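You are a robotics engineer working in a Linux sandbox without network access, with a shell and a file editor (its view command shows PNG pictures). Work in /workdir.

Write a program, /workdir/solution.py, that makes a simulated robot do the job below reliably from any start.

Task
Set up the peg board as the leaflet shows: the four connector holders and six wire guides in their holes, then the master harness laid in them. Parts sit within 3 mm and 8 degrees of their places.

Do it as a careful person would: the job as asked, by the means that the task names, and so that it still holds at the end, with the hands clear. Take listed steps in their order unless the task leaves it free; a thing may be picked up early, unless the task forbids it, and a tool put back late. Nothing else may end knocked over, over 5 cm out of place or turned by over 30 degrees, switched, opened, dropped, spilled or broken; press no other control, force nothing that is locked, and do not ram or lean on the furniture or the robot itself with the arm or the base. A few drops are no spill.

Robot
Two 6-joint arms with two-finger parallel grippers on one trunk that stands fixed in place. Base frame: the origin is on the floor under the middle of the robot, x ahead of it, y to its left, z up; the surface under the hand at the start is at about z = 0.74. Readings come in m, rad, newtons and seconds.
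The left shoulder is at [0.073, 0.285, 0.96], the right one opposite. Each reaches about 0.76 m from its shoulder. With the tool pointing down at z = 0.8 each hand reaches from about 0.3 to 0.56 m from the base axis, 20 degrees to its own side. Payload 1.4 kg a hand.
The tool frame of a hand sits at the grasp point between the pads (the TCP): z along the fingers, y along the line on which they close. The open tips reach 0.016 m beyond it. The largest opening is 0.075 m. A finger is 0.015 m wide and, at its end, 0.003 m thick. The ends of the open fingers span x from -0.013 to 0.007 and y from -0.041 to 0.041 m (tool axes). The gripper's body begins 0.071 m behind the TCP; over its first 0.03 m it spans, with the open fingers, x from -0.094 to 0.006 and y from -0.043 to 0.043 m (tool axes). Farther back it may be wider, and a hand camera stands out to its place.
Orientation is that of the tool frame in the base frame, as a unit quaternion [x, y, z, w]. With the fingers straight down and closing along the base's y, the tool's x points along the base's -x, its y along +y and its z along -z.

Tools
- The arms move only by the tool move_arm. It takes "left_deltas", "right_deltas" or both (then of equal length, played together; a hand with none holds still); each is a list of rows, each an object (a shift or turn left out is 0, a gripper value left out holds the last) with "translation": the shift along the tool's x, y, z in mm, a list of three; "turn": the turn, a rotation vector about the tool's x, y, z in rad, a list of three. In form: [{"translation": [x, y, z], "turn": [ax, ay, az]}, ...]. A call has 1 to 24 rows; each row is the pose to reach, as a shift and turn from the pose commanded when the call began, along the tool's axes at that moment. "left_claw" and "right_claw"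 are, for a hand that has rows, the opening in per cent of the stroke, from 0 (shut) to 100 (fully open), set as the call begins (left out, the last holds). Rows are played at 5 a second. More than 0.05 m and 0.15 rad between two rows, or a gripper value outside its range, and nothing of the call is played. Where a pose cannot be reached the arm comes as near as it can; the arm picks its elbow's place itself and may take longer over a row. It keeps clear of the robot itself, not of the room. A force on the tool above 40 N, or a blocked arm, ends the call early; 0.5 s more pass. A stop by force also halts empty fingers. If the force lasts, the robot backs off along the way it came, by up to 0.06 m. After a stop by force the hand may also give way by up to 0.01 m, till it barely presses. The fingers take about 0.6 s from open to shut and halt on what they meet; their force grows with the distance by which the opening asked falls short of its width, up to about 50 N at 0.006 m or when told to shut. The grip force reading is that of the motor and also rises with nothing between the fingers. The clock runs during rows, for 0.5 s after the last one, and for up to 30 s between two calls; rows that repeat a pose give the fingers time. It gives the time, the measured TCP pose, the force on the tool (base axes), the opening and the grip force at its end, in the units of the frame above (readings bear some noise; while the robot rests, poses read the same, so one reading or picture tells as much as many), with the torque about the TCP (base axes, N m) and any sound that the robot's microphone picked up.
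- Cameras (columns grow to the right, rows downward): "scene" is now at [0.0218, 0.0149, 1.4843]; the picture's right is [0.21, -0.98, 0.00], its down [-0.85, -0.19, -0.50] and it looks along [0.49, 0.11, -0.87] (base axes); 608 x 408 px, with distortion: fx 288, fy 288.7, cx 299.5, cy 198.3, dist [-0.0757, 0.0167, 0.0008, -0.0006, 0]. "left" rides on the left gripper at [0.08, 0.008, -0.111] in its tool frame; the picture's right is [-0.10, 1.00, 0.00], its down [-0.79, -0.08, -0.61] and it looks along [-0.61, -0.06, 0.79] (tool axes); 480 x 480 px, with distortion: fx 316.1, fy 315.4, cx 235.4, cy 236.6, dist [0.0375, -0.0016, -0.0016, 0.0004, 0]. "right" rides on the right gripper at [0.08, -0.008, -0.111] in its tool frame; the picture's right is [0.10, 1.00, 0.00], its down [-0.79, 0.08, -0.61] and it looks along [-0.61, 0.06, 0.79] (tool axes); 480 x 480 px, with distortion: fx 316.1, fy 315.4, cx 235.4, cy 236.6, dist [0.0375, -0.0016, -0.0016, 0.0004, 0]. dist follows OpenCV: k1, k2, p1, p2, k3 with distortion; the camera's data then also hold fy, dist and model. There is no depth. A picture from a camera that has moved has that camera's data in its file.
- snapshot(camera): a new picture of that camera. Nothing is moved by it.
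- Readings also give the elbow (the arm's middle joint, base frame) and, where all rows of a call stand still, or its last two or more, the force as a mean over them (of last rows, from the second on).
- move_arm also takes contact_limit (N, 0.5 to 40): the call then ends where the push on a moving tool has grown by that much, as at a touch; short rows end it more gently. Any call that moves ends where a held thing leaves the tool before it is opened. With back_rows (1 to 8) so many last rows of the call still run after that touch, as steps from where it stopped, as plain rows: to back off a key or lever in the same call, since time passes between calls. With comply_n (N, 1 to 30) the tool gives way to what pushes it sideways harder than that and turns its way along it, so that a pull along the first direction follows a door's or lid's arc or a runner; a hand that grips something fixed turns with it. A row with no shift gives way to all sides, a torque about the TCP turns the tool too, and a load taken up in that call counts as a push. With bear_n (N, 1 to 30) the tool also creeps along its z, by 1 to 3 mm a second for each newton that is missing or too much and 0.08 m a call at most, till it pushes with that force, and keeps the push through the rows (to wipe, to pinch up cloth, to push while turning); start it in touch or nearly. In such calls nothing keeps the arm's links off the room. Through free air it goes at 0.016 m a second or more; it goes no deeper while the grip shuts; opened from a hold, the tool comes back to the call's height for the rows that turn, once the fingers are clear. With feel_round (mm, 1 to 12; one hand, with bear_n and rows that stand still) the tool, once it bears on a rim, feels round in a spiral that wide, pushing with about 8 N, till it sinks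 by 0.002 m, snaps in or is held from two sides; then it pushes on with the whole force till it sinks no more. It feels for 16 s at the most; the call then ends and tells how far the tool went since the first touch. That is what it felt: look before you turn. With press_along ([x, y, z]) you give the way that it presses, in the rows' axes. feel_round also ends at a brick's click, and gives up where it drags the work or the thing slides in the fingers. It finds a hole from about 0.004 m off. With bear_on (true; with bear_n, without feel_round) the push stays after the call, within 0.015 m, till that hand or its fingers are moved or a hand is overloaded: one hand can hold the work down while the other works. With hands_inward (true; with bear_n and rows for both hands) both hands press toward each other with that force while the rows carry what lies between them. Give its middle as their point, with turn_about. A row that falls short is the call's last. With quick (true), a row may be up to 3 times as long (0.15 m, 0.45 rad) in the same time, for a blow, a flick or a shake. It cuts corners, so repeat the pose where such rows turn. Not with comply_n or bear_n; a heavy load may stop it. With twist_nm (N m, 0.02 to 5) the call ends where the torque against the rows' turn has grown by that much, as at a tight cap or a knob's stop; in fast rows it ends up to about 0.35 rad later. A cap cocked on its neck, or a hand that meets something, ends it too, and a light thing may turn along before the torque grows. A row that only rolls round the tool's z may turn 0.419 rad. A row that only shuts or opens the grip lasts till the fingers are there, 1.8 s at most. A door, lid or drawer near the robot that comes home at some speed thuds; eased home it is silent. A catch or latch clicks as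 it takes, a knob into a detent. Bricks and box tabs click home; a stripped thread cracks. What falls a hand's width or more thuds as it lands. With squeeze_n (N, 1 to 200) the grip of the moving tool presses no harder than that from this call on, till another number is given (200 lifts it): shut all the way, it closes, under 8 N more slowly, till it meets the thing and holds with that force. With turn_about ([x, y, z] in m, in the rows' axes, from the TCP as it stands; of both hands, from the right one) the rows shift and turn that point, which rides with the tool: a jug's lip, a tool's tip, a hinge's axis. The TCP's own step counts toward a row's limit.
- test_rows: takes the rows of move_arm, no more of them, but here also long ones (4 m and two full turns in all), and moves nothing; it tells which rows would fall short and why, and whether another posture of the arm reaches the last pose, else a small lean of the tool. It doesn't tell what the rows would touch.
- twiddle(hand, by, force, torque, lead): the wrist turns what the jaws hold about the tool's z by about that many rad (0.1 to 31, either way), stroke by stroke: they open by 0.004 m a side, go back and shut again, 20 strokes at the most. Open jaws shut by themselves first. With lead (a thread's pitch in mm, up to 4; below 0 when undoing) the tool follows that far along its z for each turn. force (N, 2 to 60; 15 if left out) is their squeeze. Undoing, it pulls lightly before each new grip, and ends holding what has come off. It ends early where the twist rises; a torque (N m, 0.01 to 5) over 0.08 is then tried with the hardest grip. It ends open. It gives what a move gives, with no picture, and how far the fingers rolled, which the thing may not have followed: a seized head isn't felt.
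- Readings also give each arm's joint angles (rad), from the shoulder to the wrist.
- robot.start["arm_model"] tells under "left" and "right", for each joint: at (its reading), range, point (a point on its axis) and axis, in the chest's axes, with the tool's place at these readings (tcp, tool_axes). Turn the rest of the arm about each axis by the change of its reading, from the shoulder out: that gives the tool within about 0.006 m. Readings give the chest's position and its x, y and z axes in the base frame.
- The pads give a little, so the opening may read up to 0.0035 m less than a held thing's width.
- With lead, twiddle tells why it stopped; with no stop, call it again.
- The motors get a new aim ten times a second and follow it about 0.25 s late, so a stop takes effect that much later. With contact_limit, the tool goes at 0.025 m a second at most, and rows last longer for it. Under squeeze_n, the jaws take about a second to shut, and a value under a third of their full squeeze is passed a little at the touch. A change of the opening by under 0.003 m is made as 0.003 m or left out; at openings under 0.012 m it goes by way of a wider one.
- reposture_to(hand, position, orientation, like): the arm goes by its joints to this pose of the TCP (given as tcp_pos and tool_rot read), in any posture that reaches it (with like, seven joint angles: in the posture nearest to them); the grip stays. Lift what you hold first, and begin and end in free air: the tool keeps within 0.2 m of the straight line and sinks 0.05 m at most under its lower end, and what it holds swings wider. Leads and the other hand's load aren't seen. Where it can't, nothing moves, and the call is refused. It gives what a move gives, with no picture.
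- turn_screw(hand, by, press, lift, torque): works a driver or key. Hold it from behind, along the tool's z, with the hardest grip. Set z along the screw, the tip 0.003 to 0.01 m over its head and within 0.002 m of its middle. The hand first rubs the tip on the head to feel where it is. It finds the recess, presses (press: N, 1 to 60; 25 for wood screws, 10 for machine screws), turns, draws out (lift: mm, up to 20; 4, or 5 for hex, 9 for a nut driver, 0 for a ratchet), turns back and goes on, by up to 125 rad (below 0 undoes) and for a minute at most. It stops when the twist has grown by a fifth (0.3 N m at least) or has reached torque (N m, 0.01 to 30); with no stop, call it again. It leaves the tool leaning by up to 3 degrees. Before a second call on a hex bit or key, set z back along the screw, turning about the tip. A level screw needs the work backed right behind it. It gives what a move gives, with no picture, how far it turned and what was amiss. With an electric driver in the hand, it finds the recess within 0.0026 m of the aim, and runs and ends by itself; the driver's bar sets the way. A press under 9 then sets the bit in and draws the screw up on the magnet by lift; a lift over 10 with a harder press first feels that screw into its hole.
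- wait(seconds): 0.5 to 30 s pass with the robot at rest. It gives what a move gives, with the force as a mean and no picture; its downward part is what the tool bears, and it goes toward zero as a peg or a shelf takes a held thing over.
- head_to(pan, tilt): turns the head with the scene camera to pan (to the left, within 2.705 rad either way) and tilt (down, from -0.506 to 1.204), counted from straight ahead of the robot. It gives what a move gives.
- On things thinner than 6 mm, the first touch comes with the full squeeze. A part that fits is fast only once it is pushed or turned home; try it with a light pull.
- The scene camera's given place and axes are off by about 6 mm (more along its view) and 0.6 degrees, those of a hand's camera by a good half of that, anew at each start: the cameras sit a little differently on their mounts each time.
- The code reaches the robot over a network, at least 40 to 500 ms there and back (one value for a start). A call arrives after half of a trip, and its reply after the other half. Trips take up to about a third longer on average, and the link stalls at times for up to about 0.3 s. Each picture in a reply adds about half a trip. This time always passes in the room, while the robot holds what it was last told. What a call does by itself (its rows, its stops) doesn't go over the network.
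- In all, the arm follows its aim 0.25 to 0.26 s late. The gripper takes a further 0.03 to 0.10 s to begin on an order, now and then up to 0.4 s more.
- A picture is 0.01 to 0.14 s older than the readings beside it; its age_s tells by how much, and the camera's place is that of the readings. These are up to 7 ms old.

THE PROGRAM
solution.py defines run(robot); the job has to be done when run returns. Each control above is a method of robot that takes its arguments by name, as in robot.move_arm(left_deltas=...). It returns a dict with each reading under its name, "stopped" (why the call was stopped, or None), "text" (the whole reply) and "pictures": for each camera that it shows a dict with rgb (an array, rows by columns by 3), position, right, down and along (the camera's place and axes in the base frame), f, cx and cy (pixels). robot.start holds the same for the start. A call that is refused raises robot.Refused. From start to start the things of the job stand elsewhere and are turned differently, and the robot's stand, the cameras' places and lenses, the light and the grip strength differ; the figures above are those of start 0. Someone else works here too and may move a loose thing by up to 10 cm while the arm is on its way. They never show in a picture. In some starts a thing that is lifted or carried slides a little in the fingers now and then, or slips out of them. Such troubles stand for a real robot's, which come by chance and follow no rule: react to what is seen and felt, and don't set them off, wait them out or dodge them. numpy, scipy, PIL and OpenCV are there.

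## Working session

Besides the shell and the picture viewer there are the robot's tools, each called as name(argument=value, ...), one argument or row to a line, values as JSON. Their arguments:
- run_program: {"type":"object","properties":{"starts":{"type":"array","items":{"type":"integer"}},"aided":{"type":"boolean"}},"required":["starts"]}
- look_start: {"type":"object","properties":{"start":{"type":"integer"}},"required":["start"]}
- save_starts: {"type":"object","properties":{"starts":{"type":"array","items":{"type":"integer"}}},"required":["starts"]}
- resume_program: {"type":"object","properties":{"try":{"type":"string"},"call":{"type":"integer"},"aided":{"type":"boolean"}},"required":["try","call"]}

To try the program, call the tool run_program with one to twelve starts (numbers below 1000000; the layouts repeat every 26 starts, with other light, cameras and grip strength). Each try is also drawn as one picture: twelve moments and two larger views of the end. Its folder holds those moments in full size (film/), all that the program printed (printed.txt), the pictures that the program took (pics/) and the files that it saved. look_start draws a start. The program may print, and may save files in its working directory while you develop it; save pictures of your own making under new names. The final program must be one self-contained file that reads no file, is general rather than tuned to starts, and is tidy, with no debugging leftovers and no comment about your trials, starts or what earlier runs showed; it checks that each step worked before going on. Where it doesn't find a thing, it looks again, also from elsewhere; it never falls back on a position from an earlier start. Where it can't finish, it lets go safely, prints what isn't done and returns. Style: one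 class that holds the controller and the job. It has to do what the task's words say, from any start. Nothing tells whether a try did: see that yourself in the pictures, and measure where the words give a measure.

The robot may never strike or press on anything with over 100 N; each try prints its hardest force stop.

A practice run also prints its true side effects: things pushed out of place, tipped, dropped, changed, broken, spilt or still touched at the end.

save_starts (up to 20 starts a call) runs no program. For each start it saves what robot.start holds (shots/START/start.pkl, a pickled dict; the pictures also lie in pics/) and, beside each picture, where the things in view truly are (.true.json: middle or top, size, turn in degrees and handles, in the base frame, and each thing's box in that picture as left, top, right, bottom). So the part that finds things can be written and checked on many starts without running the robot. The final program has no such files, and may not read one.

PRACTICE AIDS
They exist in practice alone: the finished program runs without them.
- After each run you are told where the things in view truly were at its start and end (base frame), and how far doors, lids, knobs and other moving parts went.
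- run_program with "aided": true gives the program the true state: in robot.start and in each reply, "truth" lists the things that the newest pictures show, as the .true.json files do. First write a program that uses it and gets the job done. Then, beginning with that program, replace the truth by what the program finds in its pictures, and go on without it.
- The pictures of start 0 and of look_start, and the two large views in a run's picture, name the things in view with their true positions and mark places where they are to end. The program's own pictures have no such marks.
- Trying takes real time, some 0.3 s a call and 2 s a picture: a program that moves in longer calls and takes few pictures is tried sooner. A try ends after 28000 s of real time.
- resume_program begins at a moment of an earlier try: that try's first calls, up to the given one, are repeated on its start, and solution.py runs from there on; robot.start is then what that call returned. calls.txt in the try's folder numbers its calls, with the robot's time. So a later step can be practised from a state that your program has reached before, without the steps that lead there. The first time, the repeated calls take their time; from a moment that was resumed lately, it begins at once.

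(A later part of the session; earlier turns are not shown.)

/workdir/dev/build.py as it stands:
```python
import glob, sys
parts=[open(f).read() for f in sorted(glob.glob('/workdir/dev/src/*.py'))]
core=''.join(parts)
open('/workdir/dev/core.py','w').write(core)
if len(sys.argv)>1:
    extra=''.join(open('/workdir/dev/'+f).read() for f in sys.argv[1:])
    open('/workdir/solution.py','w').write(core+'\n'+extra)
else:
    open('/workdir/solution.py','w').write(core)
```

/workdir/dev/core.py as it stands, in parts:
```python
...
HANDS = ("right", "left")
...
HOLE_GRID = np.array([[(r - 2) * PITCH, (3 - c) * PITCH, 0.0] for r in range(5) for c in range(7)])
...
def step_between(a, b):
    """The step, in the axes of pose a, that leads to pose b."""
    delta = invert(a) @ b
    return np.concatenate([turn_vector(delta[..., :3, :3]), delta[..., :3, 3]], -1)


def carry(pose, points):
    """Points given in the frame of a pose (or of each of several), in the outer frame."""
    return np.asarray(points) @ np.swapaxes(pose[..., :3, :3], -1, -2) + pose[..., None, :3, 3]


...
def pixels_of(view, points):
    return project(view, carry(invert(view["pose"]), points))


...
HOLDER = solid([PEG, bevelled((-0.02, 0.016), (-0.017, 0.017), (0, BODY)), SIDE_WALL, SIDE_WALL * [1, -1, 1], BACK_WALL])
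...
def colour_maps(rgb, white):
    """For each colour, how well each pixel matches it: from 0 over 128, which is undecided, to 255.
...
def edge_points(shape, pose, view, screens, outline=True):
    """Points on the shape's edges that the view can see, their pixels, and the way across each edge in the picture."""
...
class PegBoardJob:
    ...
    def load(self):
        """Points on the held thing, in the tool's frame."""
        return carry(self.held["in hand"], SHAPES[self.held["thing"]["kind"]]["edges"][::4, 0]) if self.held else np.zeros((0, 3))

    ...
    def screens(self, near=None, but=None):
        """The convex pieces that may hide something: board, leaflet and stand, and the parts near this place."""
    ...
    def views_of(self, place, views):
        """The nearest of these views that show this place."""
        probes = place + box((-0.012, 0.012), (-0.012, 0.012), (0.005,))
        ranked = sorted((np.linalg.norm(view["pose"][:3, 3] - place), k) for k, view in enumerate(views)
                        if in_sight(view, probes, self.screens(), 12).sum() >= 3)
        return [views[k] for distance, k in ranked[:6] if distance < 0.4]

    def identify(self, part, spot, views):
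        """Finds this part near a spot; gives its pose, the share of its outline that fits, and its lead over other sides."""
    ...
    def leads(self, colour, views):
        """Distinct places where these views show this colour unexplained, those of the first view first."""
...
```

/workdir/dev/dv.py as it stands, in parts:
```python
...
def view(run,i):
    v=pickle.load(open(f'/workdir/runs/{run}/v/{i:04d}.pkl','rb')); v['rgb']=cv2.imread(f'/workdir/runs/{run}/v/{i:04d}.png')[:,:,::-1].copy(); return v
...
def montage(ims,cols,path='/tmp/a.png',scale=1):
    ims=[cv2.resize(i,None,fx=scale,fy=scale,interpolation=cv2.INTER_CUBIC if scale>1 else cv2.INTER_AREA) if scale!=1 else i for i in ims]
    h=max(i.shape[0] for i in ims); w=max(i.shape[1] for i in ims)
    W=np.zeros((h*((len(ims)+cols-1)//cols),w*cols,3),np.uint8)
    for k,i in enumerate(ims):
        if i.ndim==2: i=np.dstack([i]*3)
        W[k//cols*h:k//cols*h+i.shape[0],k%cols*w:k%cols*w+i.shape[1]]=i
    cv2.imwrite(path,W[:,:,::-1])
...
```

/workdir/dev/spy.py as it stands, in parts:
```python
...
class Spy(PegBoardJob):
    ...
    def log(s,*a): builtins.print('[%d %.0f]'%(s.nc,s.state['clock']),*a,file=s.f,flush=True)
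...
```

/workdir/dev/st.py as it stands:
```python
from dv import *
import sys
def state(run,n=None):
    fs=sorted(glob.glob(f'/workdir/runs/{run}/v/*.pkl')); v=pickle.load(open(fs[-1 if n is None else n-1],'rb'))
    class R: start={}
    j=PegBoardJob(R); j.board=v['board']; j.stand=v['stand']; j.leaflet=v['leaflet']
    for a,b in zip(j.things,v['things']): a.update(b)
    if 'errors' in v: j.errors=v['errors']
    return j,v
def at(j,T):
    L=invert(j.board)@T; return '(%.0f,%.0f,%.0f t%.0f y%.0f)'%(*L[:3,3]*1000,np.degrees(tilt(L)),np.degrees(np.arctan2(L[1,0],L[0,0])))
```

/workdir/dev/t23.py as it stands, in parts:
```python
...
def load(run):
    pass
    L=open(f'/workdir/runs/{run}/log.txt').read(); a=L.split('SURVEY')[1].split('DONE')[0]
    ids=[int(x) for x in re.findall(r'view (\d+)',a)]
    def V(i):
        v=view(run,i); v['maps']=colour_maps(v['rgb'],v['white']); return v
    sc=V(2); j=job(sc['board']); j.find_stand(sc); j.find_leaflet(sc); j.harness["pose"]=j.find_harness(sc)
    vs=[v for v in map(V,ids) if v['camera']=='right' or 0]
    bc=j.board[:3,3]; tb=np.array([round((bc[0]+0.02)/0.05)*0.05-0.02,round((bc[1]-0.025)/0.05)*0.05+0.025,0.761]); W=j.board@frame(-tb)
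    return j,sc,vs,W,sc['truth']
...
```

```bash
cd /workdir/runs; cat 018_start2/log.txt | cut -c1-190 | head -150
```

```text
[27 46] calibrated left 9 tips True
[49 89] calibrated right 9 tips True
[49 89] STOCK
[103 178] survey 10 spots, views 22 - 46 cpu 13
[103 178]  identify blue0 [-37.1, -418.6] share 0.93 lead 0.32 (-32,-407,-4 t90 y80) TRUE err [1.5, -0.2, 0.5] tilt 90/90 yaw 80/-92
[103 178]  identify red1 [174.3, -308.6] share 0.94 lead 0.24 (186,-312,-7 t0 y-26) TRUE err [1.0, -1.0, 0.2] tilt 0/0 yaw -26/-26
[103 178]  identify yellow2 [179.4, 0.8] share 0.91 lead 0.27 (181,1,-7 t0 y-134) TRUE err [0.0, 0.1, -0.1] tilt 0/0 yaw -134/-134
[103 178]  identify green3 [-178.7, -179.3] share 0.80 lead 0.32 (-170,-176,-4 t90 y69) TRUE err [0.5, -0.0, 0.5] tilt 90/90 yaw 69/-172
[103 178]  identify orange4 [28.8, -467.3] share 0.91 lead 1.23 (31,-469,-6 t0 y-85) TRUE err [0.6, -0.8, 0.8] tilt 0/0 yaw -85/-85
[103 178]  identify orange5 [152.5, -440.7] share 0.95 lead 1.18 (153,-440,-6 t0 y18) TRUE err [0.4, -0.4, 0.8] tilt 0/0 yaw 18/18
[103 178]  identify orange6 [27.7, -210.6] share 0.93 lead 1.09 (25,-204,-7 t0 y55) TRUE err [0.2, 0.6, -0.2] tilt 0/0 yaw 55/-125
[103 178]  identify orange7 [203.7, -79.3] share 0.95 lead 1.18 (205,-78,-7 t0 y99) TRUE err [0.3, 0.4, -0.2] tilt 0/0 yaw 99/99
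[103 178]  identify orange8 [-11.3, -475.7] share 0.90 lead 0.93 (-7,-476,-6 t90 y21) TRUE err [0.2, -1.1, 1.1] tilt 90/90 yaw 21/-159
[103 178]  identify orange9 [179.3, -169.1] share 0.95 lead 1.23 (181,-167,-7 t0 y-105) TRUE err [-0.1, 0.5, -0.0] tilt 0/0 yaw -105/-104
[103 178] stock done; missing [] True True
[103 178] TAKE red1 (186,-312,-7 t0 y-26) right g280 w34 lean 30>30 to (0,-150,0 t0 y90) cpu 20
[108 197]   confirm v47 0 [0.93] moved [-1.6, -0.2, -0.0] 0.1 deg TRUE err [-0.6, -1.2, 0.1] tilt 0/0 yaw -26/-26
[111 200]   confirm v48 0 [0.92] moved [0.1, 0.5, -0.1] 0.2 deg TRUE err [-0.5, -0.6, 0.0] tilt 0/0 yaw -26/-26
[114 206]   grip w33.1 glides [[-0.5, -0.3, -1.0], [-0.0, -0.6, -0.3], [-0.2, -0.2, 0.0]]
[116 209]   hold v49 0 w33.1 0.85 False chg [0.0, 0.2, -0.0] [-0.1, 0.4, 0.0] TRUE err [0.5, 0.2, 1.0] tilt 1/0 yaw -26/-26
[120 216]   hold v50 1 w33.1 0.78 0.85 chg [-0.4, -0.0, 1.3] [-0.0, 0.2, 0.0] TRUE err [-0.1, 0.3, 0.0] tilt 1/0 yaw 90/90
[120 216]  insert (0,-150,0 t0 y90)
[122 218]   hold v51 1 w33.1 0.78 False chg [-0.4, 0.0, 0.8] [-0.2, 0.2, 0.1] TRUE err [-0.5, 0.8, -0.9] tilt 1/1 yaw 90/90
[130 227]   land 6 steps [-0.0, 0.5, -2.7]
[132 230]   pushed [[-0.3, 1.1, 0.9], [-0.0, 0.9, 4.0]] [-0.7, 0.5, 3.5]
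[137 237]   confirm v52 1 [0.85] moved [-0.2, 0.2, -0.2] 0.1 deg TRUE err [-0.2, 0.2, -0.2] tilt 0/0 yaw 90/90
[137 237]  note red1 (-0,-150,-0 t0 y90) seat 1 TRUE err [-0.2, 0.2, -0.2] tilt 0/0 yaw 90/90
[137 237] TAKE yellow2 (181,1,-7 t0 y-134) right g950 w34 lean 37>38 to (100,50,0 t0 y180) cpu 22
[140 241]   confirm v53 0 [0.79] moved [-0.8, -0.3, -0.4] 0.7 deg TRUE err [-0.7, -0.2, -0.5] tilt 0/0 yaw -135/-134
[143 245]   confirm v54 0 [0.77] moved [0.4, 1.1, -0.6] 0.1 deg TRUE err [-0.3, 0.9, -1.1] tilt 0/0 yaw -135/-134
[146 250]   grip w33.1 glides [[-0.3, -0.2, 0.7], [-0.5, -2.2, -1.7], [-0.5, -0.5, -0.1], [-0.4, -1.0, -1.0]]
[148 253]   hold v55 0 w33.1 0.88 False chg [-0.4, 0.0, -0.3] [-0.2, 1.2, 0.0] TRUE err [0.4, 0.7, 0.5] tilt 2/1 yaw -135/-135
[151 257]   hold v56 1 w33.1 0.75 0.76 chg [0.2, -0.0, -0.5] [-0.2, 0.1, -0.0] TRUE err [-0.1, 0.3, -0.3] tilt 0/1 yaw -180/-179
[151 257]  insert (100,50,0 t0 y180)
[153 259]   hold v57 1 w33.1 0.72 0.74 chg [0.2, -0.0, -0.4] [-0.1, -0.2, -0.1] TRUE err [-0.6, 0.2, 0.0] tilt 0/1 yaw -180/-180
[157 264]   land 2 steps [-0.9, -0.4, -1.0]
[159 267]   pushed [[-0.9, 0.0, -1.5], [-0.6, 0.5, 5.3]] [-0.5, -1.2, 5.9]
[164 274]   confirm v58 0 [0.93] moved [0.1, 1.4, 0.5] 0.1 deg TRUE err [0.2, 1.4, 0.5] tilt 0/0 yaw 180/180
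[164 274]  note yellow2 (100,51,0 t0 y180) seat 2 TRUE err [0.2, 1.4, 0.5] tilt 0/0 yaw 180/180
[164 274] TAKE blue0 (-32,-407,-4 t90 y80) right g76 w34 lean 15>27 to (-68,82,12 t48 y45) cpu 26
[167 283]   confirm v59 0 [0.95] moved [-0.7, 0.6, -0.0] 0.7 deg TRUE err [0.8, 0.4, 0.5] tilt 89/90 yaw -80/-92
[170 287]   confirm v60 0 [0.93] moved [-0.2, -0.5, 0.1] 0.3 deg TRUE err [0.5, -0.1, 0.6] tilt 90/90 yaw -51/-92
[175 295]   grip w33.5 glides [[-0.4, 1.5, -0.9], [-0.0, 1.2, -0.9], [1.3, -0.2, 1.8], [-2.4, 2.3, -0.8]]
[177 298]   hold v61 0 w33.5 0.91 False chg [0.2, 0.3, 0.3] [-0.4, -0.4, 0.4] TRUE err [0.5, -0.7, 0.9] tilt 89/90 yaw -122/-156
[181 305]   hold v62 1 w33.5 0.85 0.87 chg [-0.3, -0.1, 0.5] [-0.1, -0.3, 0.2] TRUE err [-0.1, -0.0, 0.1] tilt 49/49 yaw 46/46
[181 305]  lay (-68,82,12 t48 y45)
[183 307]   hold v63 1 w33.5 0.84 False chg [-0.4, 0.1, 0.5] [-0.2, -0.2, -0.1] TRUE err [-0.0, 0.3, -0.2] tilt 49/50 yaw 46/45
[186 312]   pushed [[-0.8, -0.3, 0.4], [-0.4, 0.1, 0.4], [-0.4, -0.0, 0.0], [1.3, 1.5, 3.1]] [0.5, 0.5, 2.8]
[196 328] survey 1 spots, views 64 - 66 cpu 27
[196 328]  identify blue0 [-65.6, 84.6] share 0.81 lead 0.40 (-67,84,12 t48 y44) TRUE err [-0.1, 0.3, 0.2] tilt 48/48 yaw 44/45
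[196 328]  note blue0 (-67,84,12 t48 y44) seat None TRUE err [-0.1, 0.3, 0.2] tilt 48/48 yaw 44/45
[196 328] TAKE blue0 (-67,84,12 t48 y44) left g282 w34 lean 26>22 to (0,150,0 t0 y-90) cpu 27
[202 341]   confirm v67 1 [0.88] moved [-0.2, -0.1, 0.2] 0.3 deg TRUE err [-0.2, 0.3, 0.3] tilt 48/48 yaw 45/45
[205 345]   confirm v68 1 [0.89] moved [-0.0, -0.0, -0.0] 0.2 deg TRUE err [-0.2, 0.2, 0.3] tilt 48/48 yaw 44/45
[208 350]   grip w33.1 glides [[0.1, 0.9, 1.3], [0.3, 0.5, -0.8], [-0.7, 0.0, -1.1], [0.4, -0.3, -0.0]]
[210 352]   hold v69 1 w33.1 0.73 0.73 chg [-0.6, -0.1, 0.1] [0.0, 0.5, 0.1] TRUE err [0.1, -0.1, 0.2] tilt 49/48 yaw 44/45
[214 360]   hold v70 1 w33.1 0.88 False chg [-0.1, -0.0, -0.0] [-0.0, 0.1, 0.1] TRUE err [0.3, -0.4, -0.4] tilt 1/1 yaw -90/-90
[214 360]  insert (0,150,0 t0 y-90)
[216 362]   hold v71 1 w33.1 0.83 0.83 chg [0.0, -0.0, 0.1] [-0.0, -0.2, 0.1] TRUE err [0.4, -0.3, 0.1] tilt 0/1 yaw -90/-90
[224 371]   land 6 steps [0.8, -0.0, -1.3]
[226 374]   pushed [[0.4, 0.2, 0.8], [0.4, -0.0, 5.0]] [1.8, 1.0, 5.5]
[231 381]   confirm v72 1 [0.91] moved [0.1, 0.1, -0.0] 0.4 deg TRUE err [0.1, 0.1, -0.0] tilt 0/0 yaw -90/-90
[231 381]  note blue0 (0,150,-0 t0 y-90) seat 0 TRUE err [0.1, 0.1, -0.0] tilt 0/0 yaw -90/-90
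[231 381] TAKE green3 (-170,-176,-4 t90 y69) right g507 w34 lean 7>8 to (-75,82,16 t90 y-90) cpu 30
[236 394]   confirm v73 1 [0.7] moved [0.1, 0.1, -0.0] 0.5 deg TRUE err [0.6, 0.1, 0.4] tilt 90/90 yaw 18/-172
[239 397]   confirm v74 1 [0.68] moved [0.0, -0.1, -0.1] 0.2 deg TRUE err [0.6, -0.0, 0.4] tilt 91/90 yaw 20/-172
[245 406]   grip w33.5 glides [[-1.5, 0.3, -1.0], [-1.1, 1.0, 0.0], [2.2, 0.3, 0.5], [0.8, 0.5, -0.4]]
[247 410]   hold v75 1 w33.5 0.9 False chg [0.1, 0.2, 0.3] [-0.1, 0.2, 0.2] TRUE err [-0.7, -0.1, 0.4] tilt 91/90 yaw 16/44
[250 415]   hold v76 1 w33.5 0.56 0.55 chg [-0.1, -0.0, 0.2] [0.0, -0.2, 0.1] TRUE err [-0.7, -0.2, -0.2] tilt 90/89 yaw 71/-92
[250 415]  lay (-75,82,16 t90 y-90)
[252 417]   hold v77 1 w33.5 0.58 0.59 chg [-0.0, -0.0, 0.1] [0.0, -0.1, 0.1] TRUE err [0.1, 0.6, -0.0] tilt 90/89 yaw 69/-88
[255 422]   pushed [[0.2, -0.9, -0.7], [0.5, -0.4, -0.4], [-0.2, 0.2, -0.6], [1.0, 1.4, 3.0]] [0.0, 0.6, 5.2]
[265 440] survey 1 spots, views 78 - 80 cpu 31
[265 440]  identify green3 [-75.7, 74.3] share 0.35 lead 0.01 (-70,83,3 t102 y-178) TRUE err [6.4, 0.6, -16.9] tilt 102/90 yaw -178/-90
[265 440]  note green3 False seat None 
[265 440] STOCK
[277 464] survey 1 spots, views 82 - 85 cpu 34
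[277 464]  identify green3 [-85.8, 66.1] share 0.73 lead 0.26 (-74,83,16 t90 y-110) TRUE err [0.0, -0.2, 0.1] tilt 90/90 yaw -110/-90
[277 464]  note green3 (-74,83,16 t90 y-110) seat None TRUE err [0.0, -0.2, 0.1] tilt 90/90 yaw -110/-90
[277 464] stock done; missing [] True True
[277 464] TAKE green3 (-74,83,16 t90 y-110) right g490 w34 lean 52>38 to (-100,-150,0 t0 y90) cpu 35
[280 471]   confirm v86 0 [0.52] moved [-1.0, 0.6, -0.2] 0.4 deg TRUE err [-1.0, 0.4, -0.1] tilt 90/90 yaw 119/-90
[283 475]   confirm v87 1 [0.56] moved [0.8, 0.5, 0.0] 0.4 deg TRUE err [-0.1, 0.9, -0.1] tilt 90/90 yaw 102/-90
[286 480]   grip w33.5 glides [[-0.6, 0.2, 1.6], [0.2, 1.4, 0.9], [0.2, 1.0, 0.5], [0.1, 0.8, -0.2]]
[288 483]   hold v88 1 w33.5 0.89 False chg [-0.4, 0.1, 0.4] [-0.2, 0.7, 0.1] TRUE err [0.0, 0.5, -0.4] tilt 89/90 yaw -90/55
[289 485] STOP move_arm stopped in row 4 (right hand): the held thing left the tool; the commanded pose is now the measured one []
[289 485] TROUBLE RuntimeError('the right arm was stopped on its way')
[289 485] STOCK
[302 510] survey 1 spots, views 90 - 93 cpu 37
[302 510]  identify green3 [-29.5, 69.0] share 0.29 lead 0.03 (-19,70,-2 t62 y-32) TRUE err [1.2, 1.0, -17.6] tilt 62/90 yaw -32/-88
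[310 523] survey 1 spots, views 94 - 97 cpu 40
[310 523]  identify green3 [-29.5, 69.0] share 0.31 lead 0.01 (-34,73,14 t116 y109) TRUE err [-1.5, -0.3, -5.7] tilt 116/90 yaw 109/-88
[359 611] survey 55 spots, views 98 - 120 cpu 45
[371 634] survey 1 spots, views 121 - 124 cpu 46
[371 634]  identify green3 [-29.5, 69.0] share 0.32 lead 0.05 (-32,69,-3 t81 y76) TRUE err [-1.4, 0.6, -16.6] tilt 81/90 yaw 76/-88
[371 634]  identify green3 [96.9, 523.1] share 0.00 lead 0.00 False 
[389 668] survey 2 spots, views 125 - 132 cpu 50
[389 668]  identify green3 [-29.5, 69.0] share 0.41 lead 0.03 (-34,73,15 t117 y110) TRUE err [-1.8, 0.6, -5.6] tilt 117/90 yaw 110/-88
[389 668]  identify green3 [96.9, 523.1] share 0.00 lead 0.00 False 
[389 668] stock done; missing ['green3'] True True
[389 668] TAKE orange6 (25,-204,-7 t0 y55) right g576 w28 lean 0>0 to (0,0,0 t0 y90) cpu 54
[394 683]   confirm v133 1 [0.92] moved [-0.1, 0.1, 0.1] 0.3 deg TRUE err [0.1, 0.7, -0.0] tilt 0/0 yaw 55/-125
[397 686]   confirm v134 1 [0.93] moved [-0.0, -0.1, 0.1] 0.1 deg TRUE err [0.1, 0.6, 0.0] tilt 0/0 yaw 55/-125
[401 693]   grip w27.4 glides [[0.3, 0.5, 0.2], [0.2, 0.9, -0.2], [-1.8, -0.2, -1.4], [-1.8, 0.2, -1.4]]
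[403 696]   hold v135 1 w27.4 0.89 False chg [-0.2, -0.0, -0.1] [0.7, -0.2, -0.0] TRUE err [0.0, 0.2, 0.2] tilt 1/1 yaw 55/-126
[406 700]   hold v136 1 w27.4 0.92 False chg [-0.1, 0.0, 0.0] [0.1, -0.1, 0.1] TRUE err [-0.1, -0.1, 0.6] tilt 1/1 yaw 90/-91
[406 700]  insert (0,0,0 t0 y90)
[408 702]   hold v137 1 w27.4 0.9 False chg [-0.1, 0.0, -0.1] [0.0, 0.3, 0.1] TRUE err [0.1, -0.2, 0.5] tilt 1/0 yaw 90/-91
[416 711]   land 6 steps [0.7, 0.2, -1.0]
[418 714]   pushed [[-0.5, 0.1, 0.2], [-0.1, -0.1, 4.9]] [1.2, 0.3, 6.0]
[423 721]   confirm v138 1 [0.94] moved [-0.3, 0.3, -0.0] 0.4 deg TRUE err [-0.3, 0.3, -0.0] tilt 0/0 yaw 90/-90
[423 721]  note orange6 (-0,0,-0 t0 y90) seat 5 TRUE err [-0.3, 0.3, -0.0] tilt 0/0 yaw 90/-90
[423 721] TAKE orange4 (31,-469,-6 t0 y-85) right g478 w28 lean 8>8 to (0,-100,0 t0 y90) cpu 56
[427 730]   confirm v139 0 [0.95] moved [-0.0, 1.6, 0.0] 0.3 deg TRUE err [0.6, 0.8, 0.8] tilt 0/0 yaw -85/-85
[430 734]   confirm v140 0 [0.95] moved [-0.2, -0.1, -0.2] 0.4 deg TRUE err [0.3, 0.7, 0.6] tilt 0/0 yaw -85/-85
[434 740]   grip w27.4 glides [[-0.8, 1.6, 0.2], [-0.4, 1.5, -1.1], [-0.6, 0.8, -0.9], [0.4, -0.1, 1.0]]
[436 743]   hold v141 0 w27.4 0.94 False chg [0.0, 0.1, 0.3] [0.5, 0.1, -0.1] TRUE err [0.5, -0.8, 0.8] tilt 0/0 yaw -85/-85
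[440 751]   hold v142 1 w27.0 0.85 0.93 chg [-0.4, 0.0, 4.6] [-0.6, -0.2, 0.1] TRUE err [0.5, 0.5, -0.5] tilt 1/1 yaw 90/89
[440 751]  insert (0,-100,0 t0 y90)
[442 754]   hold v143 1 w27.0 0.9 False chg [0.0, -0.1, -0.0] [-0.1, 0.1, 0.0] TRUE err [0.0, 0.0, -0.3] tilt 0/0 yaw 90/90
[445 758]   land 1 steps [-0.2, 0.8, -3.0]
[447 760]   pushed [[0.7, 0.4, 1.1], [0.1, 0.2, 4.9]] [0.0, -1.2, 5.8]
[452 768]   confirm v144 1 [0.95] moved [-0.2, 0.3, -0.0] 0.5 deg TRUE err [-0.2, 0.3, -0.0] tilt 0/0 yaw 90/90
[452 768]  note orange4 (-0,-100,-0 t0 y90) seat 6 TRUE err [-0.2, 0.3, -0.0] tilt 0/0 yaw 90/90
[452 768] TAKE orange5 (153,-440,-6 t0 y18) right g280 w28 lean 30>30 to (0,100,0 t0 y90) cpu 57
[455 772]   confirm v145 0 [0.93] moved [-1.1, 1.4, -0.1] 0.0 deg TRUE err [-0.7, 1.1, 0.7] tilt 0/0 yaw 18/18
[458 776]   confirm v146 0 [0.92] moved [-0.0, -0.6, -0.3] 0.2 deg TRUE err [-0.7, 0.5, 0.4] tilt 0/0 yaw 17/18
[461 781]   grip w27.4 glides [[1.4, 0.7, 1.1], [0.8, -0.1, -0.3], [0.5, -0.1, -0.4], [0.6, 0.3, 0.1]]
[463 785]   hold v147 0 w27.4 0.92 False chg [-0.9, 0.0, -0.4] [-0.0, -0.2, -0.0] TRUE err [0.1, -0.8, 0.5] tilt 0/0 yaw 17/17
[466 790]   hold v148 1 w27.4 0.86 0.85 chg [-0.1, -0.1, -0.0] [0.1, 0.4, 0.0] TRUE err [0.2, -0.7, 0.5] tilt 0/0 yaw 90/90
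[466 790]  insert (0,100,0 t0 y90)
[468 792]   hold v149 1 w27.4 0.65 0.68 chg [-0.1, 0.0, 0.1] [-0.1, -0.2, -0.0] TRUE err [0.0, -0.7, 0.7] tilt 0/0 yaw 90/90
[476 802]   land 6 steps [2.1, 2.6, 5.5]
[477 803]   pushed [[3.4, 5.9, 9.2]] [-0.1, 0.3, 6.0]
[481 807]   hold v150 1 w27.4 0.65 0.69 chg [-0.1, -0.0, 0.3] [-0.2, 0.0, 0.0] TRUE err [0.1, -0.0, 0.0] tilt 1/0 yaw 90/90
[487 814]   land 4 steps [2.9, 3.3, 1.6]
[488 815]   pushed [[4.1, 4.0, 9.0]] [2.1, 0.7, 6.9]
[492 819]   hold v151 1 w27.4 0.78 False chg [-0.1, 0.0, 0.1] [-0.0, -0.0, -0.0] TRUE err [-0.3, -0.4, 0.5] tilt 0/1 yaw 90/90
[496 824]   land 2 steps [2.2, 2.9, 4.7]
[497 825]   pushed [[3.4, 6.0, 8.5]] [-0.3, 1.1, 4.3]
[501 829]   hold v152 1 w27.4 0.71 0.72 chg [-0.0, -0.1, 0.2] [-0.1, 0.0, 0.0] TRUE err [0.4, -0.3, 0.4] tilt 1/1 yaw 90/90
[506 835]   land 3 steps [-1.5, 2.3, 1.0]
[507 836]   pushed [[-0.3, 2.0, 8.5]] [-1.2, -1.8, 7.5]
[511 840]   hold v153 1 w27.4 0.79 False chg [-0.1, 0.0, 0.1] [-0.1, 0.1, -0.0] TRUE err [-0.4, 0.2, 0.3] tilt 0/0 yaw 90/90
[514 844]   land 1 steps [2.4, 2.1, 0.7]
[515 845]   pushed [[2.8, 2.7, 8.5]] [0.5, 0.1, 5.0]
[519 849]   hold v154 1 w27.4 0.81 False chg [-0.1, 0.0, 0.1] [-0.0, -0.0, -0.0] TRUE err [0.4, -0.0, -0.1] tilt 0/1 yaw 90/90
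[526 857]   land 5 steps [1.0, 0.7, -0.1]
[527 858]   pushed [[1.6, 0.7, 8.0]] [0.9, -1.1, 8.4]
[531 862]   hold v155 1 w27.4 0.81 False chg [-0.0, 0.0, -0.0] [0.0, -0.2, -0.0] TRUE err [-0.0, -0.0, -0.2] tilt 1/1 yaw 90/90
```

```bash
cd /workdir/dev; cat dv.py t27.py t40.py; python3 build.py spy.py
```

```text
import pickle, glob, numpy as np, cv2
from core import *
np.set_printoptions(precision=4, suppress=True, linewidth=170)
def view(run,i):
    v=pickle.load(open(f'/workdir/runs/{run}/v/{i:04d}.pkl','rb')); v['rgb']=cv2.imread(f'/workdir/runs/{run}/v/{i:04d}.png')[:,:,::-1].copy(); return v
def nviews(run): return len(glob.glob(f'/workdir/runs/{run}/v/*.pkl'))
def montage(ims,cols,path='/tmp/a.png',scale=1):
    ims=[cv2.resize(i,None,fx=scale,fy=scale,interpolation=cv2.INTER_CUBIC if scale>1 else cv2.INTER_AREA) if scale!=1 else i for i in ims]
    h=max(i.shape[0] for i in ims); w=max(i.shape[1] for i in ims)
    W=np.zeros((h*((len(ims)+cols-1)//cols),w*cols,3),np.uint8)
    for k,i in enumerate(ims):
        if i.ndim==2: i=np.dstack([i]*3)
        W[k//cols*h:k//cols*h+i.shape[0],k%cols*w:k%cols*w+i.shape[1]]=i
    cv2.imwrite(path,W[:,:,::-1])
def rect(v,T,o,eu,ev,ur,vr,res,grid=0.01,gamma=1.0,lab=2):
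    """rectify onto the plane o+u*eu+v*ev (in frame T)"""
    us=np.arange(ur[0],ur[1],res); vs=np.arange(vr[0],vr[1],res)
    P=np.asarray(o)+us[None,:,None]*np.asarray(eu)+vs[:,None,None]*np.asarray(ev)
    px=pixels_of(v,carry(T,P.reshape(-1,3))).reshape(len(vs),len(us),2)
    im=cv2.remap(v['rgb'],px.astype(np.float32),None,cv2.INTER_CUBIC)
    im=(255*(im/255.)**gamma).astype(np.uint8)
    if grid:
        ov=im.copy()
        for k in range(int(np.ceil(ur[0]/grid)),int(ur[1]/grid)+1):
            x=int(round((k*grid-ur[0])/res)); cv2.line(ov,(x,0),(x,len(vs)),(0,255,255) if k%5 else (255,0,255),1)
        for k in range(int(np.ceil(vr[0]/grid)),int(vr[1]/grid)+1):
            y=int(round((k*grid-vr[0])/res)); cv2.line(ov,(0,y),(len(us),y),(0,255,255) if k%5 else (255,0,255),1)
        im=cv2.addWeighted(im,0.7,ov,0.3,0)
        for k in range(int(np.ceil(ur[0]/grid)),int(ur[1]/grid)+1):
            if k%lab==0: cv2.putText(im,'%.0f'%(k*grid*1000),(int((k*grid-ur[0])/res)-8,12),0,0.36,(255,255,0),1)
        for k in range(int(np.ceil(vr[0]/grid)),int(vr[1]/grid)+1):
            if k%lab==0: cv2.putText(im,'%.0f'%(k*grid*1000),(0,int((k*grid-vr[0])/res)+4),0,0.36,(255,255,0),1)
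    return im
def recal(run):
    V=[view(run,i) for i in range(1,nviews(run)+1)]
    class R: start={}
    j=PegBoardJob(R); j.board=V[-1]['board']
    for h in HANDS:
        vs=[v for v in V if v['camera']==h and v['fixed']]
        if not vs: continue
        for v in vs: j.fix_on_board(v)
        j.find_fingertips(h,[v for v in vs if v['width']>0.074][:10])
        for _ in range(2): j.calibrate(h)
    for v in V:
        h=v['camera']
        if h in HANDS:
            if not v['fixed']: v['pose']=j.tool_at(h,v['q'],v['drive'])@j.mount[h]
            v['tool']=v['pose']@invert(j.mount[h])
    return j,[None]+V
from t23 import *
for run in sys.argv[1:]:
    j,sc,vs,W,truth=load(run); j.refine_stand(vs); print(run)
    for part in j.parts:
        for sp in j.leads(part['colour'],[sc]+vs):
            t=time.time(); pose,share,lead=j.identify(part,sp,vs)
            if pose is None: print(part['colour'],'none',sp); continue
            ok=j.apart(part,pose); part['pose']=pose; print(' %-6s share %.2f lead %.2f'%(part['colour'],share,lead),ok,compare(part,W,truth),'t %.1f'%(time.time()-t))
            break
    print(' leftovers',{c:len(j.leads(c,[sc]+vs)) for c in COLOURS})
"""synthetic planner test"""
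from st import *
import time,os
from multiprocessing import Pool
PICK=len(sys.argv)>2
def first(run):
    p=f'/tmp/first_{run}.pkl'
    if not os.path.exists(p):
        for n in range(20,90):
            j,v=state(run,n)
            if all(t['pose'] is not None for t in j.parts): break
        pickle.dump(n,open(p,'wb'))
    return state(run,pickle.load(open(p,'rb')))[0]
RUNS=['017_start0']+['018_start%d'%i for i in range(1,13)]
def scene(seed,full):
    rng=np.random.default_rng(seed); j=first(RUNS[seed%len(RUNS)]); i=rng.integers(10); t=j.parts[i]; kind=t['kind']; sh=SHAPES[kind]
    src=j.parts[rng.integers(10)]['pose'][:3,3]; skip=rng.integers(4,10) if i>3 else i
    seats=[s for s in range(10) if s!=skip]
    for p,s in zip([p for p in j.parts if p is not t],seats):
        on=full and (i>3 or s<4); p.update(pose=j.seat_pose(s) if on else None,seat=s if on else None,failed=[])
    t.update(seat=None,failed=[],moves=0)
    for _ in range(200):
        tl,side=RESTS[kind][rng.integers(len(RESTS[kind]))]; R=about(2,rng.uniform(0,7))@about(1,np.radians(tl))@about(2,-side*np.pi/2)
        T=frame(src+rng.normal(size=3)*0.015,R)@frame(-sh['middle']); T[2,3]+=BENCH_Z-lowest(kind,T)
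        P=carry(T,sh['edges'][:,0]); P[:,2]=np.maximum(P[:,2],BENCH_Z+0.003)
        if clearance(P,0,j.obstacles(t))>0.001: t['pose']=T; return j,t
    return None,None
def one(a):
    j,t=scene(*a)
    if j is None: return None
    t0=time.time(); goals=list(j.goals(t).values()); r=None
    for r,(j.least_room,j.skew_count) in enumerate(EFFORTS):
        if PICK:
            c=pick=min(j.pick_costs(h,t,GRASPS[t['kind']])[0].min() for h in HANDS); m=np.isfinite(c)
        else: c,m=j.plan(t,goals,3); pick=min(j.pick_costs(h,t,GRASPS[t['kind']])[0].min() for h in HANDS)
        if m: break
    return a,t['kind'],c,pick,time.time()-t0,at(j,t['pose']),np.hypot(t['pose'][0,3]-0.06,t['pose'][1,3]+0.3),r
if __name__=='__main__':
    N=int(sys.argv[1])
    for r in RUNS: first(r)
    for full in (0,1):
        with Pool(2) as P: R=[r for r in P.map(one,[(s,full) for s in range(N)],4) if r]
        for k in('holder','guide'):
            S=[r for r in R if r[1]==k]; print('full',full,k,len(S),'noplan',sum(np.isinf(r[2]) for r in S),'nopick',sum(np.isinf(r[3]) for r in S),'t %.1f max %.1f'%(np.mean([r[4] for r in S]),max(r[4] for r in S)),[sum(r[7]==e for r in S) for e in range(4)])
        print([(r[0][0],r[1][0],r[5],round(float(r[6]),2),'P' if np.isfinite(r[3]) else '-') for r in R if np.isinf(r[2])][:14])
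```

```bash
cd /workdir/dev; export OMP_NUM_THREADS=1 OPENBLAS_NUM_THREADS=1; cat > t41.py <<'E'
from st import *
import time
def V(run,i):
    v=view(run,i); v['maps']=colour_maps(v['rgb'],v['white']); return v
if __name__=='__main__':
  run='018_start2'
  for ids,n in ((range(78,81),80),(range(82,86),85),(range(90,94),93),(range(90,98),97)):
    j,v=state(run,n); vs=[V(run,i) for i in ids]; p=j.parts[3]; p['pose']=None
    for sp in j.leads('green',vs)[:2]:
        t=time.time(); pose,share,lead=j.identify(p,sp,vs); print(list(ids),sp-j.board[:3,3],share,lead,pose is not None and at(j,pose),time.time()-t)
  ims=[]
  for i in (78,79,80,90,91,92):
    v=V(run,i); c=pixels_of(v,carry(j.board,[[-0.075,0.075,0.015] if i<85 else [-0.025,0.07,0.015]]))[0].astype(int); x,y=np.clip(c-70,0,340); ims+= [v['rgb'][y:y+140,x:x+140],v['maps']['green'][y:y+140,x:x+140]]
  montage(ims,6,scale=2)
E
python3 t41.py
```

```text
[78, 79, 80] [-0.0669  0.0687  0.004 ] 0.7675130877154952 0.33718268385358563 (-74,83,16 t90 y22) 0.6447348594665527
[78, 79, 80] [-0.1948  0.1342  0.004 ] 0.0 0.0 False 0.0016074180603027344
[82, 83, 84, 85] [-0.0739  0.0885  0.004 ] 0.9225248394842719 0.3093515825602038 (-74,83,16 t90 y-139) 0.7683773040771484
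[82, 83, 84, 85] [-0.0513  0.057   0.004 ] 0.9235931958032518 0.31235854307043764 (-74,83,16 t90 y-175) 0.7524857521057129
[90, 91, 92, 93] [-0.0255  0.0824  0.004 ] 0.7188939466025753 0.25438684127427114 (-33,71,17 t90 y-88) 2.136942148208618
[90, 91, 92, 93] [-0.1812 -0.0304  0.004 ] 0.0 0.0 False 0.004589080810546875
[90, 91, 92, 93, 94, 95, 96, 97] [-0.0255  0.0824  0.004 ] 0.8079757825941307 0.3111509745095229 (-33,71,17 t90 y-88) 1.1828970909118652
[90, 91, 92, 93, 94, 95, 96, 97] [-0.1812 -0.0304  0.004 ] 0.4625872430891419 0.030208251607130254 (-202,-23,-10 t54 y62) 0.9615387916564941
```

View /tmp/a.png

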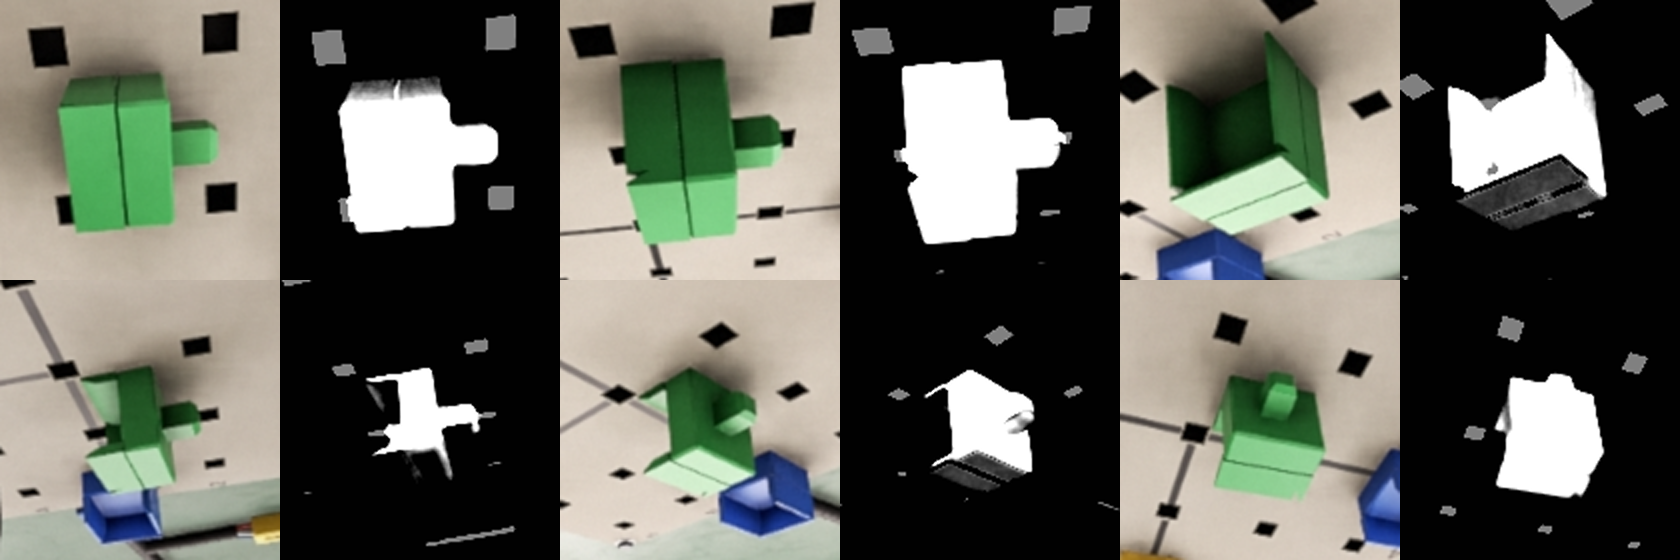

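```bash
cd /workdir/dev; export OMP_NUM_THREADS=1 OPENBLAS_NUM_THREADS=1; grep -n -m14 -E "identify|survey" ../runs/018_start5/log.txt | cut -c1-170; grep -A8 -m1 "TAKE red" ../runs/018_start5/log.txt | cut -c1-170; cat > t42.py <<'E'
from t41 import *
run='018_start5'
import re
l=[x for x in open(f'/workdir/runs/{run}/log.txt') if 'survey' in x][0]; a,b=map(int,re.search(r'views (\d+) - (\d+)',l).groups())
j,v=state(run,b); vs=[V(run,i) for i in range(a,b+1)]; sc=V(run,a-1); p=j.parts[1]
for sp in j.leads('red',[sc]+vs)[:1]:
    t=time.time(); pose,share,lead=j.identify(p,sp,vs); print(sp-j.board[:3,3],share,lead,pose is not None and at(j,pose),time.time()-t)
    ims=[]
    for v in j.views_of(sp,vs):
        im=v['rgb'].copy(); _,px,_=edge_points(HOLDER,pose,v,j.screens())
        c=pixels_of(v,[sp])[0].astype(int); x,y=np.clip(c-60,0,360); im=cv2.resize(im[y:y+120,x:x+120],None,fx=3,fy=3,interpolation=cv2.INTER_CUBIC)
        for q in px: cv2.circle(im,tuple(np.round((q-[x,y]+0.5)*3-0.5).astype(int).tolist()),1,(0,255,255),-1)
        ims.append(im); print(v['id'],v['fixed'],v['pose'][:3,3]-sp)
    montage(ims,6)
E
python3 t42.py
```

```text
4:[98 216] survey 10 spots, views 22 - 41 cpu 12
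5:[98 216]  identify blue0 [192.8, -189.5] share 0.94 lead 0.31 (194,-184,-7 t0 y90) TRUE err [0.2, -0.0, 0.1] tilt 0/0 yaw 90/90
6:[98 216]  identify red1 [108.4, -489.2] share 0.70 lead 0.28 (105,-487,-4 t0 y-88) TRUE err [-5.6, 5.9, 3.0] tilt 0/0 yaw -88/-88
7:[98 216]  identify yellow2 [15.9, -412.8] share 0.84 lead 0.20 (18,-407,-4 t0 y14) TRUE err [-0.5, 2.0, 3.0] tilt 0/0 yaw 14/14
8:[98 216]  identify green3 [239.2, -257.9] share 0.93 lead 0.28 (245,-257,-6 t0 y44) TRUE err [0.4, 0.1, 0.6] tilt 0/0 yaw 44/44
9:[98 216]  identify orange4 [-161.8, -304.2] share 0.94 lead 1.12 (-162,-303,-7 t0 y-48) TRUE err [0.2, 0.0, 0.2] tilt 0/0 yaw -48/-48
10:[98 216]  identify orange5 [-162.2, -38.3] share 0.89 lead 1.12 (-158,-34,-7 t0 y-158) TRUE err [-0.1, 0.0, 0.5] tilt 0/0 yaw -158/-158
11:[98 216]  identify orange6 [-41.1, -417.1] share 0.68 lead 0.98 (-40,-413,-6 t0 y-101) TRUE err [1.3, -0.2, 1.2] tilt 0/0 yaw -101/78
12:[98 216]  identify orange7 [-156.4, -191.9] share 0.91 lead 1.15 (-154,-189,-6 t0 y22) TRUE err [-0.2, 0.0, 0.7] tilt 0/0 yaw 22/-158
13:[98 216]  identify orange8 [-4.2, -473.5] share 0.75 lead 1.08 (-5,-467,-5 t0 y-109) TRUE err [1.5, 0.4, 1.6] tilt 0/0 yaw -109/-108
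14:[98 216]  identify orange9 [271.0, -313.4] share 0.84 lead 1.03 (267,-307,-5 t0 y-81) TRUE err [-1.4, 0.5, 1.7] tilt 0/0 yaw -81/-81
42:[181 368] survey 1 spots, views 53 - 56 cpu 26
43:[181 368]  identify red1 [108.4, -489.2] share 0.93 lead 0.30 (111,-492,-7 t0 y-87) TRUE err [-0.4, 1.2, 0.3] tilt 0/0 yaw -87/-88
167:[492 940] survey 10 spots, views 117 - 121 cpu 43
[167 337] TAKE red1 (105,-487,-4 t0 y-88) right g278 w34 lean 37>38 to (0,-150,0 t0 y90) cpu 25
[171 347]  note red1 False seat None 
[171 347]   confirm v51 0 [0.24] moved [1.7, -2.5, -0.5] 0.7 deg TRUE err [-3.9, 3.4, 2.5] tilt 0/0 yaw -87/-88
[171 347] TROUBLE RuntimeError('the red holder is not where it was')
[171 347] STOCK
[181 368] survey 1 spots, views 53 - 56 cpu 26
[181 368]  identify red1 [108.4, -489.2] share 0.93 lead 0.30 (111,-492,-7 t0 y-87) TRUE err [-0.4, 1.2, 0.3] tilt 0/0 yaw -87/-88
[181 368]  note red1 (111,-492,-7 t0 y-87) seat None TRUE err [-0.4, 1.2, 0.3] tilt 0/0 yaw -87/-88
[181 368] stock done; missing [] True True
[ 0.1084 -0.4892  0.004 ] 0.6958208382515616 0.2815585754541079 (105,-487,-4 t0 y-88) 1.227241039276123
34 True [-0.1081  0.0087  0.2461]
31 False [-0.2064  0.0997  0.1479]
33 False [-0.2288 -0.0179  0.1481]
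26 False [-0.0725  0.2338  0.1382]
```

View /tmp/a.png

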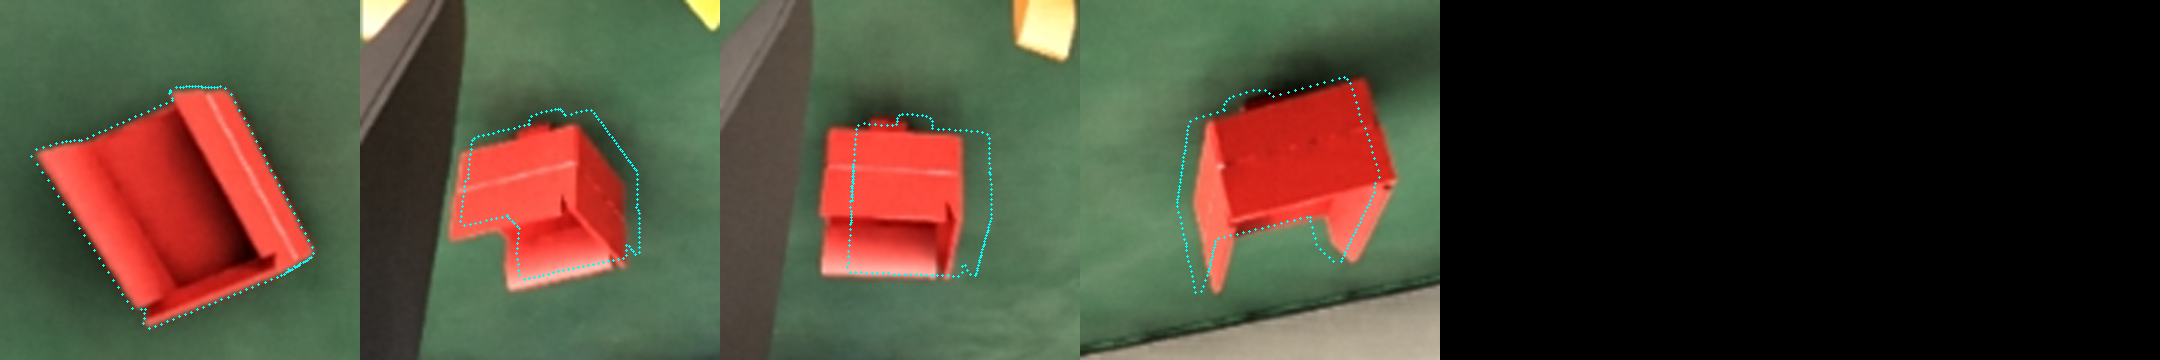

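```bash
cd /workdir/dev; export OMP_NUM_THREADS=1 OPENBLAS_NUM_THREADS=1; cat > t43.py <<'E'
from t41 import *
import glob,os
rows=[]
for run in ['018_start%d'%i for i in range(1,13)]:
    for f in sorted(glob.glob(f'/workdir/runs/{run}/v/*.pkl'))[22:]:
        v=pickle.load(open(f,'rb'))
        if v['camera'] in HANDS and v['fixed']:
            e=step_between(v['model tool'],v['tool']); rows.append((np.linalg.norm(e[3:])*1000,np.degrees(np.linalg.norm(e[:3])),int(v['found'].sum()),len(v['holes']),run,v['id']))
rows.sort(reverse=True)
for r in rows[:14]: print('%.1f mm %.2f deg found %d of %d %s %d'%r)
a=np.array([r[:3] for r in rows]); 
for lo,hi in((5,7),(7,10),(10,15),(15,40)):
    s=a[(a[:,2]>=lo)&(a[:,2]<hi)]; print(lo,hi,len(s),np.percentile(s[:,0],[50,90,99]),np.percentile(s[:,1],[50,90,99]))
v=V('018_start5',34); print(v['found'].sum(),step_between(v['model tool'],v['tool']))
im=v['rgb'].copy()
for q in pixels_of(v,carry(v['board'],HOLE_GRID[v['found']])): cv2.circle(im,tuple(np.round(q).astype(int).tolist()),6,(0,255,255),1)
montage([im],1)
E
python3 t43.py
```

```text
7.1 mm 0.71 deg found 5 of 21 018_start5 34
4.8 mm 0.40 deg found 12 of 37 018_start12 95
4.4 mm 0.92 deg found 5 of 36 018_start7 95
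4.4 mm 0.47 deg found 5 of 24 018_start4 29
4.1 mm 1.78 deg found 5 of 16 018_start2 285
3.3 mm 0.24 deg found 11 of 27 018_start10 127
3.2 mm 0.66 deg found 5 of 23 018_start2 249
3.0 mm 0.20 deg found 9 of 16 018_start6 39
2.7 mm 0.27 deg found 14 of 27 018_start11 89
2.7 mm 0.34 deg found 11 of 30 018_start3 82
2.6 mm 0.45 deg found 5 of 11 018_start8 110
2.6 mm 0.29 deg found 8 of 23 018_start7 139
2.5 mm 0.30 deg found 6 of 21 018_start3 76
2.4 mm 0.19 deg found 10 of 19 018_start3 52
5 7 112 [0.9501 1.7332 4.4421] [0.171  0.3093 0.894 ]
7 10 241 [0.9416 1.408  2.0041] [0.1501 0.243  0.3464]
10 15 377 [0.9437 1.4921 2.4757] [0.1418 0.2413 0.3499]
15 40 250 [0.8097 1.3072 1.7204] [0.1412 0.2241 0.2723]
5 [-0.0075 -0.0008  0.0098 -0.0051  0.0032  0.0039]
```

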